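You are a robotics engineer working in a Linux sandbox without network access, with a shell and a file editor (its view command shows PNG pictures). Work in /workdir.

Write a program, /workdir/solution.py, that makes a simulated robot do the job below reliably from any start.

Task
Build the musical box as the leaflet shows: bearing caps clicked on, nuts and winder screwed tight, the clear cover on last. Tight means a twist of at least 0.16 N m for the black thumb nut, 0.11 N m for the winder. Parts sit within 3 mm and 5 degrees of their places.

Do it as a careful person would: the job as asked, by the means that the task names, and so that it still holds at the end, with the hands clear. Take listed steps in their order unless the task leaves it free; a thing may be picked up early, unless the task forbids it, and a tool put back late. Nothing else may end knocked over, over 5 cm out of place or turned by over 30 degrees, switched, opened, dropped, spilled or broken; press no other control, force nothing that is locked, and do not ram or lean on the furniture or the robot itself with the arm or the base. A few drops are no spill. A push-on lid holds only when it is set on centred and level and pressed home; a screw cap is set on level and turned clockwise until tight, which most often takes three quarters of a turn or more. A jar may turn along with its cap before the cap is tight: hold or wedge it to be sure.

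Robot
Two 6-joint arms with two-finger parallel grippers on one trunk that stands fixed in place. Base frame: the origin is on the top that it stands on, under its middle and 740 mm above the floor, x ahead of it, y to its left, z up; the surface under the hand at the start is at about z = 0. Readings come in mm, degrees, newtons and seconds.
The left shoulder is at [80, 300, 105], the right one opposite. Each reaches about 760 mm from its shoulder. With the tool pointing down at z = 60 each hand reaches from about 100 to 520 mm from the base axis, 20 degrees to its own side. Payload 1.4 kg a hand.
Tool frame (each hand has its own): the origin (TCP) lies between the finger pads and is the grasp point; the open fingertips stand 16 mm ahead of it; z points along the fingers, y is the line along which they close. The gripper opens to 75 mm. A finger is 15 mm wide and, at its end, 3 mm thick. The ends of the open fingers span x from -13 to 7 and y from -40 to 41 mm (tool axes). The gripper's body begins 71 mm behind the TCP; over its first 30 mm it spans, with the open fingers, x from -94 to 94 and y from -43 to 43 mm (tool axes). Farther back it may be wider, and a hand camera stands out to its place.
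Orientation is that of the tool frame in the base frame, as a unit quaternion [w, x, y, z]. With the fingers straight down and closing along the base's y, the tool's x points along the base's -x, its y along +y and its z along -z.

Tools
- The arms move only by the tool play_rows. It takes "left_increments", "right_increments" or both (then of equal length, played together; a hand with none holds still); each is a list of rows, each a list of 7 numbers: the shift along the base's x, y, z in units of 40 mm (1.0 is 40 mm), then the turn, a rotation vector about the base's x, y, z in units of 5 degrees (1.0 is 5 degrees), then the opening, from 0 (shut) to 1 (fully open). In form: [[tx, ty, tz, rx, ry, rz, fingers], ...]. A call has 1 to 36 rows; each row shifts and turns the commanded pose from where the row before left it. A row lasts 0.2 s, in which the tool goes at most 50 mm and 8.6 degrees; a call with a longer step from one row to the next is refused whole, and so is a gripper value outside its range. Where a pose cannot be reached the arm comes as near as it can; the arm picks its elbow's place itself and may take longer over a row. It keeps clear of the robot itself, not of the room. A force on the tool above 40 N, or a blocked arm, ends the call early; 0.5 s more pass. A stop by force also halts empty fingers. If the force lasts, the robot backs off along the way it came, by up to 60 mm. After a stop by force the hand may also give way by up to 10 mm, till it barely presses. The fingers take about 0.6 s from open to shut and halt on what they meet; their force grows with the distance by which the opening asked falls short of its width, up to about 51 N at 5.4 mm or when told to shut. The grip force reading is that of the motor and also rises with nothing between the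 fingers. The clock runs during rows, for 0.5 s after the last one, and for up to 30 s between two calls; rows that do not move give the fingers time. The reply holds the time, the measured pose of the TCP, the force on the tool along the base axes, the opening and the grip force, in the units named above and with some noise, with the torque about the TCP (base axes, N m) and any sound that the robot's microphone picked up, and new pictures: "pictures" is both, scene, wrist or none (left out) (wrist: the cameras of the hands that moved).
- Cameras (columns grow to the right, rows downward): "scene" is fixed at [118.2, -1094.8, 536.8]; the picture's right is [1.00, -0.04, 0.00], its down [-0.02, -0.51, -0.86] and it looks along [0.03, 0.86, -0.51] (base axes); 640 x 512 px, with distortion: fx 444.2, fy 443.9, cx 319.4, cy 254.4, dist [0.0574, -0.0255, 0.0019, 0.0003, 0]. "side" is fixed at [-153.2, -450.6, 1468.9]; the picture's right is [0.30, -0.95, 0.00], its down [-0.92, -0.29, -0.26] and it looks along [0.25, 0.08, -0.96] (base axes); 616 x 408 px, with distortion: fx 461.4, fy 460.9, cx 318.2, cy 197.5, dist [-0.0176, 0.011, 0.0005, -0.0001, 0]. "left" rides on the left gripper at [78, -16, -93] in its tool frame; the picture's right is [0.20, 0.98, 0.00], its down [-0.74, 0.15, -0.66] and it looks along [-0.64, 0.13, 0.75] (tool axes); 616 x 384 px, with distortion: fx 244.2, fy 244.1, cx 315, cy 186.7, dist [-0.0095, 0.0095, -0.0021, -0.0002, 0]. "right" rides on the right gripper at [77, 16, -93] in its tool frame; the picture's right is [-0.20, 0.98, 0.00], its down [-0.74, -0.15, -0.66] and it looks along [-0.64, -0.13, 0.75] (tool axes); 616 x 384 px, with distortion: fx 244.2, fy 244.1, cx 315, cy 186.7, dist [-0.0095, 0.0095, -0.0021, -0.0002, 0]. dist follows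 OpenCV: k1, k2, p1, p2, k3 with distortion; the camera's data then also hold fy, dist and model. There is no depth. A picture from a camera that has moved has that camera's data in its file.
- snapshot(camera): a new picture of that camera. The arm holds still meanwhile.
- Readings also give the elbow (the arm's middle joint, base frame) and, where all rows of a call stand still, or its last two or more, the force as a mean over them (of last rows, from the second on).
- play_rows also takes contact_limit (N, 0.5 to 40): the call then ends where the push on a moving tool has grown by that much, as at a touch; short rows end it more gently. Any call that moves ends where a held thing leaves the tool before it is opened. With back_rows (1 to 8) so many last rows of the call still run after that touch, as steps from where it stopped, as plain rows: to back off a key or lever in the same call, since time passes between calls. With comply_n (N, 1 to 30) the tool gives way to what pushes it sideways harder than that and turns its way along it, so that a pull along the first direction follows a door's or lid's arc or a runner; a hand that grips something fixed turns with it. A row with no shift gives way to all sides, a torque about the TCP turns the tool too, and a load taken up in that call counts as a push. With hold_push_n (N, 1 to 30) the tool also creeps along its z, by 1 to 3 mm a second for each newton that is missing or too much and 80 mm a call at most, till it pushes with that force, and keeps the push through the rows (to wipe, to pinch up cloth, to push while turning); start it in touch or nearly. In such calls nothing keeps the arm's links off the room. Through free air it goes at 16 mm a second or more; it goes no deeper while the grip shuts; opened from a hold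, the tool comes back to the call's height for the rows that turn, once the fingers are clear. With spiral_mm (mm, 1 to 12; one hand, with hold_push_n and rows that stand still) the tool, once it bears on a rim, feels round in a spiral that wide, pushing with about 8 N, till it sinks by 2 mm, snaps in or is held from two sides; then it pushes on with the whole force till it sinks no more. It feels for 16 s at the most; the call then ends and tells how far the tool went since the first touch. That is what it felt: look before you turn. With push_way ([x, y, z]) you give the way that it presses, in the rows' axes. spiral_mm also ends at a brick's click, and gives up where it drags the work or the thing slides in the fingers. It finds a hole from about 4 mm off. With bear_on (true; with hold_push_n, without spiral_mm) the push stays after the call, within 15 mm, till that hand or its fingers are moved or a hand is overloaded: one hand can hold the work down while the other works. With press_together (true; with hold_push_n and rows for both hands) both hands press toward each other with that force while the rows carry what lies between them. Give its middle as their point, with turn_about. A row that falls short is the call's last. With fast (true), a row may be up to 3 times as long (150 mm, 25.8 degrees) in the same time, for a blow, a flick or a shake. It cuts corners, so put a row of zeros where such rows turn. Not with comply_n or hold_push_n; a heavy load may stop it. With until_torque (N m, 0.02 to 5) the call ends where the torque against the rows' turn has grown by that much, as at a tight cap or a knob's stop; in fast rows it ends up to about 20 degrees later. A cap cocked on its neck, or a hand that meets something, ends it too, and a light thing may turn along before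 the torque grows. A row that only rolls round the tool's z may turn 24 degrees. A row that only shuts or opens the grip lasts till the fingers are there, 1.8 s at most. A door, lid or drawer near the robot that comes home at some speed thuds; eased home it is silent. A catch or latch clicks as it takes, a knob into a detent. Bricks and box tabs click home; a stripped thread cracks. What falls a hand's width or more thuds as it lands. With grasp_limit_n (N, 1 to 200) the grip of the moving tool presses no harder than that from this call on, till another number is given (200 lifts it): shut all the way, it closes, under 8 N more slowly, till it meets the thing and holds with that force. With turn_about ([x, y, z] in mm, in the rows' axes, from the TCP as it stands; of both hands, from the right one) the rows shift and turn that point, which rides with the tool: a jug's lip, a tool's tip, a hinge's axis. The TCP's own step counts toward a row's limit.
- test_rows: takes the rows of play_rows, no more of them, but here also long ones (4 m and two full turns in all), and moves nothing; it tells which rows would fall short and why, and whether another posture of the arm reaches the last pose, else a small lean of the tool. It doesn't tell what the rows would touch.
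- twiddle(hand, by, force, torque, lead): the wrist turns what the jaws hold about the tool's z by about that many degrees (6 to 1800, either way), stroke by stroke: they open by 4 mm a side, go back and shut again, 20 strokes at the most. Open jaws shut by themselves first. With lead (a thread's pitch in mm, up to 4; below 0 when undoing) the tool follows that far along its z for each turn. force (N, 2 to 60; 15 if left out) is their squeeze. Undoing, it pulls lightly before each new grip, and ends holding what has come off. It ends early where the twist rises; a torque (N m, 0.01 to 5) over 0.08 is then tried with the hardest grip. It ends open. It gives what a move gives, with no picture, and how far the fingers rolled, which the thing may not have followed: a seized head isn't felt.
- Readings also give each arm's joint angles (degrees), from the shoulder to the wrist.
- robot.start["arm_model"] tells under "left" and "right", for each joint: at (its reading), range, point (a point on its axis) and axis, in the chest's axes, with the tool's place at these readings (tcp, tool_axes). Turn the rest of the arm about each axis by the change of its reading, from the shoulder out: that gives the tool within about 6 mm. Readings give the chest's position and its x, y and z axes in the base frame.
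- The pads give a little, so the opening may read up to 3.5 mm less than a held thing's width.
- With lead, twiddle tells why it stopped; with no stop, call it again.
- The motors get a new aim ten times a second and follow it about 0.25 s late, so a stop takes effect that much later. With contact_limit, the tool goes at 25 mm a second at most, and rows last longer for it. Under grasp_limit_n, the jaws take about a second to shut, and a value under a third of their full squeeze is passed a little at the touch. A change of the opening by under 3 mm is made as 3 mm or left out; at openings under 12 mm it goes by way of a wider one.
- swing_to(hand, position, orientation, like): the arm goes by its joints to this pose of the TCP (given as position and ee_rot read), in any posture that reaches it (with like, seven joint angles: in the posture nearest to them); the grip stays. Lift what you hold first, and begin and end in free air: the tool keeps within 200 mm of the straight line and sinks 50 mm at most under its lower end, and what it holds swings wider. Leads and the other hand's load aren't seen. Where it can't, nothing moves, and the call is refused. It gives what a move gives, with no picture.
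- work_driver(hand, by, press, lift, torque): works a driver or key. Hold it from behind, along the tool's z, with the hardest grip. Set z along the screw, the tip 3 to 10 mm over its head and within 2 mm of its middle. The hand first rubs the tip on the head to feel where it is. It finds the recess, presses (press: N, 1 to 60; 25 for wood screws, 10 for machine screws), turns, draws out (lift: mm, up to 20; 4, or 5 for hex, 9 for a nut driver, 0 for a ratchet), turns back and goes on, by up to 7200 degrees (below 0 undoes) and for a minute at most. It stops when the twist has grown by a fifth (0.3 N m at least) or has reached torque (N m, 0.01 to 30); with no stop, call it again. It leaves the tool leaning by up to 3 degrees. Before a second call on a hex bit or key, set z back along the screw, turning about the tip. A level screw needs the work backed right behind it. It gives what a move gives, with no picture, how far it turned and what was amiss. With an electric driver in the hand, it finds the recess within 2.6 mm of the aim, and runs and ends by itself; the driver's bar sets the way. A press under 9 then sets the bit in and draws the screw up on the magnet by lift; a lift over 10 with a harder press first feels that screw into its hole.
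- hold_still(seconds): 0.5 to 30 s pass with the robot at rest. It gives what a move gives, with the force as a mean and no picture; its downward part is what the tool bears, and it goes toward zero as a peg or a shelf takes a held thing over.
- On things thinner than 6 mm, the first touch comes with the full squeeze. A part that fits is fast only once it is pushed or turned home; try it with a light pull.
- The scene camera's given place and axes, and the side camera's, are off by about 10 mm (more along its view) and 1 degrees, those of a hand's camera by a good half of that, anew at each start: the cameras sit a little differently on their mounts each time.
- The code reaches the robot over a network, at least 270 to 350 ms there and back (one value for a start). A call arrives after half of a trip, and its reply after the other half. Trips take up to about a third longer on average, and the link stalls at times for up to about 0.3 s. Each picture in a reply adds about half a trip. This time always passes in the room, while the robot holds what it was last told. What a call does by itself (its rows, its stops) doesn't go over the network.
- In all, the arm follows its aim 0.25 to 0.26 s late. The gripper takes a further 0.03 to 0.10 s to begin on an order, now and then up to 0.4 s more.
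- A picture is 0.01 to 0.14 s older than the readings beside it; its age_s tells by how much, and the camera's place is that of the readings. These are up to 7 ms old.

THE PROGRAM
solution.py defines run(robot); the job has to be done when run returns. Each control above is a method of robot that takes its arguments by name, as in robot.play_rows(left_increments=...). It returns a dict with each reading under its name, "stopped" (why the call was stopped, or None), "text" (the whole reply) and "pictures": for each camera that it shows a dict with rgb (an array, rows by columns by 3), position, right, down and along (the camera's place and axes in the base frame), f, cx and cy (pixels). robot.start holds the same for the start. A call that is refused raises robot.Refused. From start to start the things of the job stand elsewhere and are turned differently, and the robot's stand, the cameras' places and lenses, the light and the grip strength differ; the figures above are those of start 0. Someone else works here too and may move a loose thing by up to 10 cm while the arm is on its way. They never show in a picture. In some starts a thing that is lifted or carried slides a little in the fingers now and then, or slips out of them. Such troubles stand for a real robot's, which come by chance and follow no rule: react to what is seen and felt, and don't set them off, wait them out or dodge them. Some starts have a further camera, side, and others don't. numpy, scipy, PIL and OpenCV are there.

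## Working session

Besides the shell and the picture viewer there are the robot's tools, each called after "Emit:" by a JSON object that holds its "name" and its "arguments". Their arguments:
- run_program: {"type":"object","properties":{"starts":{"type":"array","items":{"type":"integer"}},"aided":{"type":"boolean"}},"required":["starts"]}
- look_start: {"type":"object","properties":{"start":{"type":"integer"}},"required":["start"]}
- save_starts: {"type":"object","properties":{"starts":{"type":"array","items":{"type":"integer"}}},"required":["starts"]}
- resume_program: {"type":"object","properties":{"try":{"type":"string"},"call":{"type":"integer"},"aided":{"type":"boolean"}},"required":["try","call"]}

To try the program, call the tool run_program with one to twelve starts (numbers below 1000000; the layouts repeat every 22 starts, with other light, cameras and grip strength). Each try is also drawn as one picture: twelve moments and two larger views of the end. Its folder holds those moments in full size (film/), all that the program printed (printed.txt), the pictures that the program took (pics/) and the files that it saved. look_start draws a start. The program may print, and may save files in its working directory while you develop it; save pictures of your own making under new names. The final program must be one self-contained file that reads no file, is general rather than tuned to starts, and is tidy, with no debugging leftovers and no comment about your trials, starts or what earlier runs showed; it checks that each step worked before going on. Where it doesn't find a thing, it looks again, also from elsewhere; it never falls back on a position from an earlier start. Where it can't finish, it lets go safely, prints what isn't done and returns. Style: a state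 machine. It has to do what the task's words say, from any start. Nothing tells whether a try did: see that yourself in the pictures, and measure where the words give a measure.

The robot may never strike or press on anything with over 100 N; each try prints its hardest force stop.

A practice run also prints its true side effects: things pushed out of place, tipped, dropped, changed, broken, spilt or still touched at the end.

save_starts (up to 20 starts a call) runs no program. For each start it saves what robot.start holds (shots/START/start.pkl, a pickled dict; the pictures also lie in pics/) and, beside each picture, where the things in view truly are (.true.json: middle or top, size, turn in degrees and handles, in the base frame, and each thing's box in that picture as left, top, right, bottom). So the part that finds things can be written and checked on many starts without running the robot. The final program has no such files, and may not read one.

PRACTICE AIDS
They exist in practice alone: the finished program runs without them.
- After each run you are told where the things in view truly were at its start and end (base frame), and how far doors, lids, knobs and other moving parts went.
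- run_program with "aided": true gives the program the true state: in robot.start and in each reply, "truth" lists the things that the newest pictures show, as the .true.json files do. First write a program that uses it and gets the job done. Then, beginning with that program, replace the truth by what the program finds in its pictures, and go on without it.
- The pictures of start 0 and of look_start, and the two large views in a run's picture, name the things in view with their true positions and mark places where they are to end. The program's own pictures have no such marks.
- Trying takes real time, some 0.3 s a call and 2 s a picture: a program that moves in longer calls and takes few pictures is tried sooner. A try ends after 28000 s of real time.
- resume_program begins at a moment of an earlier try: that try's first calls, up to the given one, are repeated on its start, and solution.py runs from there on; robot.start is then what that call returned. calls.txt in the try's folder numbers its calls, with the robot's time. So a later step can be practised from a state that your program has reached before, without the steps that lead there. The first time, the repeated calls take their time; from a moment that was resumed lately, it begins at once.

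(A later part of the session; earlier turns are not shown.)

```bash
cd /workdir; ls; wc -l src/*; cat dev.json; cat src/i_eyes.py
```

```text
__pycache__
at.sh
ba2.py
ba_base.py
cal.py
cal2.py
cal3.py
capstat.py
cov.py
dbg.py
dev.json
dev.py
devhook.py
devsol.py
dump.py
dv.py
e1.py
e2.py
ed.py
exp1.py
exp2.py
exp3.py
exp4.py
exp5.py
exp6.py
fing.py
fing2.py
fing3.py
fm.py
hz.py
lg.sh
m2.log
m2.py
mk.sh
mock.py
mock2.py
mont.py
old
p1.py
p2.py
parts.py
pics
rep.py
resurvey.py
rp.py
runs
rv.py
s.sh
shots
sk1.py
slips.py
solution.py
src
st1.py
st2.py
start0
sv.py
t1.py
t10.py
t11.py
t12.py
t13.py
t14.py
t15.py
t16.py
t17.py
t18.py
t19.py
t2.py
t20.py
t21.py
t22.py
t23.py
t24.py
t3.py
t4.py
t5.py
t6.py
t7.py
t8b.py
t9.py
tp2.py
tplan.py
truth.py
v
x1.py
   164 src/a_geom.py
    99 src/b_shape.py
   217 src/c_models.py
   270 src/d_vision.py
   227 src/e_belief.py
   157 src/f_arm.py
   483 src/g_plan.py
   386 src/h_find.py
   100 src/i_eyes.py
   320 src/j_hands.py
   330 src/k_job.py
  2753 total
{}


# ---------------------------------------------------------------- keeping track of things

ON_TABLE = variance(4, 4, 0.2, 0.3, 0.3, 5)
NUDGED = variance(0.4, 0.4, 0.05, 0.02, 0.02, 0.15)
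IN_HAND = variance(1.0, 0.3, 0.5, 1.0, 1.5, 1.0)
SLIDING = variance(0.6, 0.05, 0.6, 0.2, 1.5, 0.2)
SLID = variance(4, 0.3, 4, 2, 12, 8)
ON_BASE = variance(0.7, 0.7, 5, 2.5, 2.5, 4)
MOST_MISSES = 2


class Eyes(Finder):
    """Keeps the belief in step with what the hands' cameras show. misses counts the pictures in a row that lacked the base."""

    def __init__(self, belief):
        super().__init__(belief)
        self.table, self.misses = Table(belief), 0

    def look(self, arm):
        picture = arm.picture()
        self.table.note(picture)
        return picture

    def see_base(self, picture):
        """Measures the base. Tells if it shows where it is believed to be."""
        belief = self.belief
        fit = belief.measure(picture, belief.base)
        if fit.share > 0.07 and (fit.support < 0.42 or fit.surprise > 4.5):
            belief.doubt(picture.arm)
            belief.loosen(belief.base, ON_TABLE / 4)
            fit = belief.measure(picture, belief.base)
        seen = fit.share > 0.07 and fit.support > 0.38
        if seen:
            belief.learn(fit)
        self.misses = 0 if seen else self.misses + (fit.share > 0.07)
        if self.misses > MOST_MISSES:
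            raise Setback("the base is not where it was")
        return seen

    def see_load(self, picture, body):
        """Measures how a body sits in the fingers, where it may have slid. Tells if it shows there."""
        belief = self.belief
        belief.loosen(body, SLIDING)
        fit, wide = belief.measure(picture, body), belief.measure(picture, body, spread=SLID)
        if wide.support - 0.02 * wide.surprise ** 2 > fit.support + 0.05 or fit.support < min(0.42, wide.support - 0.1):
            belief.loosen(body, SLID)
            fit = wide
        seen = fit.share > 0.15 and fit.support > 0.38
        if seen:
            belief.learn(fit)
            self.check_ends(picture, body)
        return seen

    def see_lying(self, picture, body, least=0.6):
        """Measures a body where it is believed to lie. Tells if it is there."""
        fit = self.belief.measure(picture, body)
        seen = fit.merit() > least * LOOKS[body.name].least
        if seen:
            self.belief.learn(fit)
        return seen

    def see_around(self, picture, point, reach, but):
        """Measures the things within some reach of a point."""
        for other in self.belief.placed(but):
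            loose = other.name != "leaflet" and other.holder is None and other.seat is None
            if loose and other.shape.distance(apply(inv(other.T), [point]))[0] < reach:
                if other is self.belief.base:
                    self.see_base(picture)
                else:
                    self.belief.loosen(other, ON_TABLE / 4)
                    self.see_lying(picture, other, 0.9)

    def watch(self, picture, body):
        """Measures the body that is about to be taken, and looks for it nearby if it isn't there."""
        if not self.see_lying(picture, body):
            self.belief.lose(body)
            self.find([body], [picture], lambda places: np.linalg.norm(places - body.last, axis=1) < 150)
            raise Setback("it is not where it was")
        self.check_ends(picture, body)

    def check_ends(self, picture, body):
        """Makes sure that the cylinder's gear is at the end where it is believed to be."""
        if body.name == "cylinder":
            T, others = self.belief.expect(picture, body)[0], self.belief.blockers(picture, body)
            here, there = (likeness(picture, CYLINDER, T @ shift(x) @ twin, others, ["black"])[0] for x, twin in zip((0, -4), HALF))
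            if there > here + 0.25:
                self.belief.put(body, body.T @ HALF[1], IN_HAND * 9 if body.holder else ON_TABLE, body.holder)
                raise Setback("its gear is at the other end")

    def inspect(self, picture, body, views):
        """Where a body that was set on the base is seen to be, in the base's frame; None if it doesn't show there.

        The picture joins the earlier views of it."""
        self.see_base(picture)
        views.append((picture, self.belief.expect(picture, body)[0], self.belief.blockers(picture, body)))
        move, fits = settle(body.shape, body.own(ON_BASE), VIEW_ERROR / 3, *views)
        shown = [fit.support > 0.4 and likeness(fit.picture, body.shape, fit.T, fit.others)[0] > 0.15 for fit in fits if fit.share > 0.15]
        return body.seat @ twist(move) if sum(shown) > 0.4 * len(shown) else None
```

```bash
cd /workdir; cat src/h_find.py
```

```text
# ---------------------------------------------------------------- finding things

SIGHT = 430.0


class Stencil:
    """Points inside a thing as it lies, by their colours, and points just beside it: a quick test of many places."""

    def __init__(self, shape, colours, rest, yaws, step):
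        self.rest, self.yaws, self.step, self.radius = rest, yaws, step, shape.radius
        self.thin, count = "wire" in colours, 48 if shape.radius > 100 else 22
        random, corners = np.random.default_rng(0), apply(rest, shape.corners)
        self.top = corners[:, 2].max()
        heights = np.linspace(0, self.top, 12)[:, None]
        inside = {colour: [] for colour in colours}
        for k, solid in enumerate(shape.solids):
            if shape.colours[k] in inside:
                points = random.uniform(solid.min(0), np.minimum(solid.max(0), (999, 999, 100)), (4000, 3))
                points = points[shape.distances(points)[:, k] < 0][:math.ceil(6 * np.prod(np.sort(np.ptp(solid, axis=0))[1:]) / step ** 2)]
                above = shape.distances((points[:, None] + heights[1:] * rest[2, :3]).reshape(-1, 3))[:, :len(shape.solids)] < 0
                inside[shape.colours[k]].extend(points[~np.delete(above, k, 1).reshape(len(points), -1).any(1)])
        self.inside = {channel_of(colour): apply(rest, random.permutation(points)[:count]) for colour, points in inside.items()}
        self.middle = np.vstack(list(self.inside.values()))[:, 2].mean()
        points = random.uniform(corners.min(0) - 3 * step, corners.max(0) + 3 * step, (900, 3)) * (1, 1, 0)
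        gaps = shape.distance(apply(inv(rest), points[:, None] + heights * Z).reshape(-1, 3)).reshape(900, 12).min(1) / step - self.thin
        self.beside = points[(gaps > 0.7) & (gaps < 2)][:count]

    def best(self, picture, camera, clear, region):
        """The likeliest poses in a picture, with their scores.

        clear marks the pixels that show nothing known; region tells which places come into question."""
        view, eye = inv(camera), camera[:3, 3]
        along = np.arange(-SIGHT, SIGHT, self.step)
        places = np.stack(np.meshgrid(along + eye[0], along + eye[1], [0.0]), -1).reshape(-1, 3)
        places = places[(np.linalg.norm(places - eye, axis=1) < SIGHT + self.radius / 2) & region(places)]
        middles = apply(view, places + self.middle * Z)
        places, uv = (v[middles[:, 2] > 30] for v in (places, picture.pixels(middles)))
        level, wide = (int(np.clip(math.log2(size / 2), 0, 6)) for size in (self.step * (1 + 2 * self.thin), self.radius))
        tint = np.max([picture.read(uv, channel, wide) for channel in self.inside], 0)
        places = places[picture.inside(uv, -self.radius) & (tint > 0.03 - 0.02 * self.thin)]

        def share(points, channels, unseen, gain=1):
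            uv = picture.pixels(apply(view, points))
            at = np.clip(np.rint(uv).astype(int), 0, (picture.width - 1, picture.height - 1))
            shown = picture.inside(uv, 0) & clear[at[..., 1], at[..., 0]]
            value = np.minimum(1, gain * np.max([picture.read(uv, channel, level) for channel in channels], 0))
            return np.where(shown, value, 0.3 * unseen).sum(1) / np.where(shown, 1, 0.3).sum(1)

        score, yaws, gain = np.zeros(len(places)), np.zeros(len(places)), 4 if self.thin else 1
        for yaw in self.yaws:
            R = about(2, yaw)
            own = np.prod([share(places[:, None] + points @ R.T, [channel], 0, gain) for channel, points in self.inside.items()], 0)
            own **= 1 / len(self.inside)
            index = np.nonzero(own > np.maximum(score, 0.1))[0]
            beside = places[index, None] + self.beside @ R.T
            beside[..., 2] = self.top * ((places[index] - eye) @ R @ self.beside.T > 0)
            own = own[index] * (1 - share(beside, self.inside, 0.5, gain)) * (0.4 + 0.6 * share(beside, [channel_of("table")], 0.5))
            better = own > score[index]
            score[index[better]], yaws[index[better]] = own[better], yaw
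        found = []
        while len(found) < 4 and score.max(initial=0) > 0.05:
            i = np.argmax(score)
            found.append((float(score[i]), flat(*places[i], yaws[i]) @ self.rest))
            score[np.linalg.norm(places - places[i], axis=1) < min(self.radius, 60)] = 0
        return found


class Looks:
    """How to find one kind of thing.

    alike are turns at which it looks much the same from afar, heights tells how unsure its height is, least is the merit it needs."""

    def __init__(self, shape, colours, rests, yaws, step, alike=(), heights=0.0, least=0.25):
        self.shape, self.step, self.alike, self.least = shape, step, (0, *alike), least
        self.spread = variance(60, 60, *((heights, 1.5, 1.5) if heights else (0.3, 0.3, 0.3)), 7)
        self.stencils = [Stencil(shape, colours, rest, yaws, step) for rest in rests]


UPRIGHT = [np.eye(4)]
LOOKS = {"base": Looks(BASE, ["walnut", "brass"], UPRIGHT, range(0, 180, 10), 12, [180]),
         "leaflet": Looks(LEAFLET, ["steel"], UPRIGHT, range(-60, 61, 10), 16, least=0.15),
         "cover": Looks(COVER, ["wire"], UPRIGHT, range(0, 180, 6), 8, least=0.17),
         "comb": Looks(COMB, ["steel"], [shift(z=10)], range(0, 180, 15), 8, [180], 7),
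         "bar": Looks(BAR, ["copper"], [shift(z=10)], range(0, 180, 10), 6, [], 7),
         "cylinder": Looks(CYLINDER, ["brass"], [shift(z=17.5)], range(0, 180, 10), 7, [180], 2.5),
         "barrel": Looks(BARREL, ["blue"], UPRIGHT, [0], 4),
         "comb rest": Looks(COMB_REST, ["pine"], UPRIGHT, range(0, 90, 10), 7, [90], least=0.17),
         "cylinder rest": Looks(CYLINDER_REST, ["pine"], UPRIGHT, range(0, 180, 10), 7, least=0.2),
         "brake": Looks(BRAKE, ["red", "brass"], UPRIGHT, range(0, 180, 15), 3, least=0.2),
         "wheel": Looks(WHEEL, ["white"], UPRIGHT, [0], 3),
         "nut": Looks(NUT, ["black"], UPRIGHT, [0], 3),
         "winder": Looks(WINDER, ["steel"], [WINDER_LYING], range(0, 360, 24), 3, [120, 240]),
         "cap": Looks(CAP, ["steel"], [CAP_LYING], range(0, 360, 20), 2.5)}


def lying_at(camera, seen, shape, like):
    """The pose that lies as the pose like does, in the line of sight and the turn of a shape seen by a camera."""
    T, eye = camera @ seen, camera[:3, 3]
    R = about(2, spin_of(T[:3, :3] @ like[:3, :3].T)[2]) @ like[:3, :3]
    anchor = shape.centre * (shape.radius < 100)
    ray = apply(T, anchor) - eye
    return pose(R, eye + ray * (apply(like, anchor)[2] - eye[2]) / ray[2] - R @ anchor)


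def coincide(shape, T, other, place):
    """Whether two placed shapes claim the same spot."""
    distance = np.linalg.norm(apply(T, shape.centre) - apply(place, other.centre))
    return distance < (shape.radius if shape is other else 10) or separation(shape, T, other, place) < -5


class Finder:
    """Looks for things in pictures and enters them in the belief."""

    def __init__(self, belief):
        self.belief = belief

    def rate(self, body, picture, T):
        """Settles a guess on a picture. Returns its merit and the pose."""
        looks, best = LOOKS[body.name], (0.0, T)
        for pinned in (0.6 * looks.step, 0.3 * looks.step):
            self.belief.put(body, T, looks.spread)
            fit = self.belief.measure(picture, body, pinned)
            T, merit = lying_at(self.belief.camera(picture), fit.T, body.shape, T), fit.merit(on_table=True)
            best = (merit, T) if merit > best[0] else best
            if not 0.04 < merit < 0.4:
                break
        body.T = None
        return best

    def enter(self, body, T, first, pictures, merit):
        """Enters a body that was found in one picture, unless something else is there, and measures it in the others."""
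        belief = self.belief
        if merit < LOOKS[body.name].least or any(other.holder is None and coincide(body.shape, T, other.shape, belief.where(other))
                                                 for other in belief.placed()):
            return
        belief.put(body, T, LOOKS[body.name].spread)
        for picture in sorted(pictures, key=lambda picture: np.abs(picture.joints - first.joints).max()):
            if body.name != "leaflet" and np.linalg.norm(belief.camera(picture)[:3, 3] - body.T[:3, 3]) < SIGHT + body.shape.radius:
                fit = belief.measure(picture, body, 1.0 if picture is first else None)
                if fit.merit(on_table=True) > 0.6 * merit:
                    belief.learn(fit)

    def try_at(self, body, T, pictures):
        """Looks for a body at one pose."""
        views = sorted(((inv(self.belief.camera(picture)) @ T, picture) for picture in pictures), key=lambda view: np.linalg.norm(view[0][:3, 3]))
        rated = [(*self.rate(body, picture, T), picture) for seen, picture in views[:4] if Outline(picture, body.shape, seen, ()).share > 0.4]
        if rated:
            merit, T, picture = max(rated, key=lambda entry: entry[0])
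            self.enter(body, T, picture, pictures, merit)

    def find(self, bodies, pictures, region):
        """Looks for those of the bodies whose places aren't known. The best fit takes a place first."""
        missing, rated = [body for body in bodies if body.T is None], []
        clear = [self.belief.unexplained(picture) for picture in pictures] if missing else []
        for body in {body.name: body for body in missing}.values():
            looks, count = LOOKS[body.name], sum(other.name == body.name for other in missing)
            guesses = [(score, picture, T) for picture, mask in zip(pictures, clear) for stencil in looks.stencils
                       for score, T in stencil.best(picture, self.belief.camera(picture), mask, region)]
            good, sure, tries = [], [], 6 + 4 * count
            for _, picture, guess in sorted(guesses, key=lambda guess: -guess[0]):
                middle = apply(guess, body.shape.centre)
                if tries and len(sure) < count and all(np.linalg.norm(middle - place) > body.shape.radius for place in sure):
                    turned = [shift(*middle) @ turn(2, angle) @ shift(*-middle) @ guess for angle in looks.alike]
                    fits, tries = [(*self.rate(body, picture, T), body.name, picture) for T in turned], tries - 1
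                    rated += fits
                    if max(fit[0] for fit in fits) > looks.least + 0.15:
                        (sure if any(np.linalg.norm(middle - place) < body.shape.radius for place in good) else good).append(middle)
        for merit, T, name, picture in sorted(rated, key=lambda entry: -entry[0]):
            body = next((body for body in missing if body.name == name and body.T is None), None)
            if body is not None:
                self.enter(body, T, picture, pictures, merit)


class Table:
    """Where the table top has been seen bare."""

    CELL, CORNER, CELLS = 8.0, np.array([-100.0, -760.0]), (90, 150)

    def __init__(self, belief):
        self.belief, self.bare = belief, np.zeros(self.CELLS, np.uint8)
        self.points = np.c_[np.indices(self.CELLS).reshape(2, -1).T * self.CELL + self.CORNER, np.zeros(self.bare.size)]

    def note(self, picture):
        points = apply(inv(self.belief.camera(picture)), self.points)
        uv = picture.pixels(points)
        shown = np.nonzero((points[:, 2] > 30) & (np.linalg.norm(points, axis=1) < SIGHT) & picture.inside(uv))[0]
        self.bare.flat[shown[picture.read(uv[shown], channel_of("table")) > 0.6]] = 1

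    def at(self, grid, points):
        index = np.clip(np.rint((points[..., :2] - self.CORNER) / self.CELL).astype(int), 0, np.subtract(self.CELLS, 1))
        return grid[index[..., 0], index[..., 1]]

    def holds(self, points):
        """Which of the points lie over the table."""
        broad, top = cv2.morphologyEx(self.bare, cv2.MORPH_OPEN, np.ones((5, 5), np.uint8)), np.zeros_like(self.bare)
        if broad.any():
            cv2.fillConvexPoly(top, cv2.convexHull(cv2.findNonZero(broad)), 1)
        return self.at(cv2.dilate(top, np.ones((3, 3), np.uint8)), points) > 0

    def room(self, obstacles):
        """For each cell, how far it is from all but bare table."""
        free = cv2.morphologyEx(self.bare, cv2.MORPH_CLOSE, np.ones((2, 2), np.uint8), borderValue=0)
        for shape, T in obstacles:
            free.flat[np.min([shape.distance(apply(inv(T), self.points + z * Z)) for z in (2, 8, 16)], 0) < self.CELL / 2] = 0
        return cv2.distanceTransform(np.pad(free, 1), cv2.DIST_L2, 5)[1:-1, 1:-1] * self.CELL


# ---------------------------------------------------------------- seeking a part that may lie anyhow

TELLTALES = {"cylinder": "black", "cap": "steel", "comb": "steel", "bar": "copper", "nut": "black", "barrel": "blue",
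             "winder": "steel", "brake": "red", "wheel": "white", "cover": "white"}
VIEW_ERROR = variance(0.5, 0.5, 0.5, 0.3, 0.3, 0.3)


def voxels(low, high, step):
    return np.stack(np.meshgrid(*(np.arange(a, b, step) for a, b in zip(low, high)), indexing="ij"), -1)


class Clues:
    """Where a picture shows a lost part's colours, and where nothing known accounts for them. The arms hide all that is in line with them."""

    def __init__(self, room, picture, body):
        self.picture, self.view, self.others = picture, inv(room.belief.camera(picture)), room.belief.blockers(picture, body)
        rays = picture.rays(np.moveaxis(np.mgrid[:picture.height:2, :picture.width:2][::-1], 0, -1))
        depth, solid = np.full(len(rays), np.inf, np.float32), np.zeros(len(rays), int)
        for k, (shape, T) in enumerate(self.others + [(shape, self.view @ T) for shape, T in room.fixtures], 1):
            covered = np.flatnonzero(picture.silhouette(shape, T, whole=True)[::2, ::2])
            for at in np.array_split(covered, 1 + len(covered) // 2000):
                depths = depths_along(rays[at], shape, T, glass=True)
                solid[at] = np.where(depths.min(1) < depth[at], 100 * k + depths.argmin(1), solid[at])
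                depth[at] = np.minimum(depths.min(1), depth[at])
        for bulk, first in ((room.bulk(picture.arm, picture.joints), Bulk.WRIST.stop), (room.parked(room.other(picture.arm)), 0)):
            for centre, radius in zip(apply(self.view, bulk.centres[first:]), Bulk.RADII[first:] + 15):
                depth[unit(rays) @ centre > math.sqrt(max(0, centre @ centre - radius ** 2))] = 0
        self.depth, self.shown, self.news = self.spread_out(depth, cv2.erode), {}, {}
        for colour in set(body.shape.colours) - {""}:
            shown, usual = np.float32(picture.colour[..., COLOURS.index(colour)] / 127), np.zeros_like(depth)
            for k in np.unique(solid[solid > 0]):
                usual[solid == k] = np.percentile(shown[::2, ::2].flat[solid == k], 85)
            self.shown[colour], self.news[colour] = shown, np.maximum(0, shown - self.spread_out(usual, cv2.dilate))

    def spread_out(self, coarse, how):
        coarse = how(coarse.reshape(self.picture.rgb[::2, ::2].shape[:2]), np.ones((3, 3), np.uint8))
        return cv2.resize(coarse, self.picture.rgb.shape[1::-1], interpolation=cv2.INTER_NEAREST)

    def of(self, T):
        return self.picture, self.view @ T, self.others

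    def project(self, points):
        """Which of some points show, their pixels, and the pixels to a mm there."""
        seen = apply(self.view, points)
        uv = self.picture.pixels(seen)
        index = np.nonzero((seen[:, 2] > 40) & (seen[:, 2] < SIGHT) & self.picture.inside(uv, 2))[0]
        at = np.rint(uv[index]).astype(int)
        bare = seen[index, 2] < self.depth[at[:, 1], at[:, 0]] + 2
        return index[bare], at[bare], self.picture.K[0, 0] / seen[index[bare], 2]


def box_sums(image, at, half):
    """The sums and areas of an image's squares round some pixels."""
    (x0, y0), (x1, y1) = (np.clip(np.rint(at + 0.5 + side * (half[:, None] + 0.5)).astype(int), 0, image.shape[::-1]).T for side in (-1, 1))
    sums = cv2.integral(image)
    return np.array([sums[y1, x1] - sums[y0, x1] - sums[y1, x0] + sums[y0, x0], (x1 - x0) * (y1 - y0)])


class Seeker:
    """Finds one part from the clues of several pictures, on whatever it has come to lie and whichever way up."""

    def __init__(self, room, body):
        self.room, self.body, self.shape, self.kind = room, body, body.shape, KINDS[body.name]
        self.random, self.colour = np.random.default_rng(0), TELLTALES[body.name]
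        points = self.shape.points
        self.outline = self.random.permutation(points[self.shape.colours[self.shape.owner] != ""])[:90]
        self.telltale = points[self.shape.colours[self.shape.owner] == self.colour]
        extents = np.sort(np.ptp(self.telltale, axis=0))
        self.inner, self.outer = max(3.0, 0.25 * extents[1]), 0.65 * np.linalg.norm(extents)
        self.height = max(apply(lie, self.telltale)[:, 2].mean() for lie in self.kind.lies)

    def places(self, low, high, step):
        """Points over the table between two corners, but for those over the fixtures."""
        feet = voxels((*low, 5), (*high, 6), step).reshape(-1, 3)
        feet = feet[self.room.table.holds(feet)]
        for shape, T in self.room.fixtures:
            feet = feet[shape.distance(apply(inv(T), feet)) > 0]
        return (feet[:, None] + np.arange(-2, 120, step)[:, None] * Z).reshape(-1, 3)

    def spot(self, clues, points, passed=()):
        """The one of some points at which the pictures agree best on a new patch of the telltale colour; or None.

        It is not near any of the passed ones."""
        total, count, least = np.zeros(len(points)), np.zeros(len(points)), np.ones(len(points))
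        for clue in clues:
            index, at, scale = clue.project(points)
            middle, near, far = (box_sums(clue.news[self.colour], at, size * scale) for size in (self.inner, self.outer, 1.5 * self.outer))
            total[index] += middle[0] / middle[1] - (far[0] - near[0]) / (far[1] - near[1] + 1)
            least[index] = np.minimum(least[index], np.divide(*box_sums(clue.shown[self.colour], at, self.inner * scale)))
            count[index] += 1
        score = total / (count + 1) * np.minimum(1, least / 0.35)
        for place in passed:
            score[np.linalg.norm(points - place, axis=1) < self.outer + 10] = 0
        best = np.nonzero(score > max(0.06, 0.2 * score.max(initial=0)))[0]
        height = self.room.distance(points[best], self.body)
        score = score[best] * (height > 0) * np.exp(-np.maximum(0, height - self.height) / 8)
        return points[best[np.argmax(score)]] if score.max(initial=0) > 0.06 else None

    def occupancy(self, clues, points, step):
        """How much each point looks filled by the part in all pictures that show it, -1 to 1."""
        total, count, least = np.zeros(len(points)), np.zeros(len(points)), np.ones(len(points))
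        for clue in clues:
            index, at, scale = clue.project(points)
            size = 1 + 2 * math.ceil(0.4 * step * np.median(np.r_[scale, 1]))
            image = np.max(list(clue.news.values()), 0) + np.max(list(clue.shown.values()), 0) - 1
            value = cv2.blur(cv2.dilate(image, np.ones((size, size), np.uint8)), (size, size))[at[:, 1], at[:, 0]]
            total[index], count[index], least[index] = total[index] + value, count[index] + 1, np.minimum(least[index], value)
        field = (total + least * count) / (2 * count + 0.5)
        free = field > -0.3
        field[free] = np.minimum(field[free], 1 + 2 * self.room.distance(points[free], self.body) / step)
        return np.maximum(field, -1)

    def guesses(self, clues, point):
        """Poses in which the part fills what the pictures leave for it at a point: some for each way to lie, flat or tilted."""
        radius, random, found = self.shape.radius, self.random, []
        step, corner = max(1.2, radius / 16), point - 2 * radius
        grid = voxels(corner, point + 2 * radius, step)
        field = self.occupancy(clues, grid.reshape(-1, 3), step).reshape(grid.shape[:3])
        outline, telltale = self.outline - self.shape.centre, self.telltale - self.shape.centre

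        def rate(R, middle):
            index = np.rint((outline @ np.swapaxes(R, 1, 2) + (middle - corner)[:, None]) / step).astype(int)
            return field[tuple(np.clip(index, 0, np.subtract(field.shape, 1)).T)].mean(0) - 0.1 * (middle[:, 2] - point[2]) / radius

        for lie, tilt in itertools.product(self.kind.lies, (0, 1)):
            R = spin(random.normal(0, 25 * tilt, (4000, 3))) @ spin(random.uniform(0, 360, (4000, 1)) * Z) @ lie[:3, :3]
            inward = telltale.mean(0) + random.random((4000, 1)) * (random.choice(telltale, 4000) - telltale.mean(0))
            middle = point - np.einsum("kij,kj->ki", R, inward) + random.normal(0, 2, (4000, 3))
            best = np.argsort(-rate(R, middle))[:200]
            R, middle = R[best], middle[best]
            scores = rate(R, middle)
            for size in np.geomspace(2.5, 0.4, 50) * step:
                turned = spin(random.normal(0, 60 * size / radius, (200, 3)) * (tilt, tilt, 1)) @ R
                moved = middle + random.normal(0, 0.7 * size, (200, 3))
                new = rate(turned, moved)
                R[new > scores], middle[new > scores], scores = turned[new > scores], moved[new > scores], np.maximum(scores, new)
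            poses = [(scores[i], pose(R[i], middle[i] - R[i] @ self.shape.centre)) for i in np.argsort(-scores)]
            for _ in range(4):
                found += poses[:1]
                poses = [(score, T) for score, T in poses if self.unlike(T, found[-1][1]) > 0.3 * radius]
        found.sort(key=lambda entry: -entry[0])
        return [T for score, T in found if score > found[0][0] - 0.35]

    def unlike(self, a, b):
        """How many mm the part's points are apart in two poses, in its nearest twin turn."""
        points, twins = np.c_[self.outline[:20], np.ones(20)].T, self.kind.twins
        return np.linalg.norm((a @ twins - b) @ points, axis=1).mean(1).min()

    def lying_flat(self, T):
        """The pose near T in which the part lies flat on what is under it, or None."""
        ups = np.array([(T @ twin)[:3, :3] @ lie[2, :3] for twin in self.kind.twins for lie in self.kind.lies])
        up, middle = ups[np.argmax(ups[:, 2])], apply(T, self.shape.centre)
        level = shift(*middle) @ pose(spin(np.degrees(np.cross(up, Z)))) @ shift(*-middle) @ T
        points = apply(level, self.shape.probes)
        level = raised(level, (self.room.ground(points + 3 * Z, self.body) - points[:, 2]).max())
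        return level if up[2] > 0.97 and self.unlike(T, level) < 2.5 else None

    def rate(self, clues, guess):
        """Settles a guess on the pictures. Returns its merit, the pose, and whether that is a flat one."""
        size = max(1.5, self.shape.radius / 16)
        spread = variance(*[size] * 3, *[75 * size / self.shape.radius] * 3)
        move, fits = settle(self.shape, spread, VIEW_ERROR, *[clue.of(guess) for clue in clues])
        T, merits = guess @ twist(move), sorted(fit.merit() for fit in fits if fit.share > 0.15)
        level, merit = self.lying_flat(T), sum(merits) / (len(merits) + 0.3)
        if level is not None:
            return merit, level, True
        points = apply(T, self.shape.probes)
        gaps = self.room.distance(points, self.body)
        leans = (gaps[gaps < points[:, 2] - 0.01] < 3).any()
        return merit * (0.9 if leans else 0.7) * (0.6 + 0.4 * math.exp(-(gaps.min() / 3) ** 2)), T, False

    def enter(self, clues, point):
        """Enters the part in the belief if it lies at a point. Tells if it does."""
        merit, T, level = max((self.rate(clues, guess) for guess in self.guesses(clues, point)), key=lambda entry: entry[0])
        if merit > 0.55 * LOOKS[self.body.name].least:
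            self.room.belief.put(self.body, T, variance(1, 1, 0.3, 0.3, 0.3, 3) if level else variance(1, 1, 1, 3, 3, 3))
        return self.body.T is not None
```

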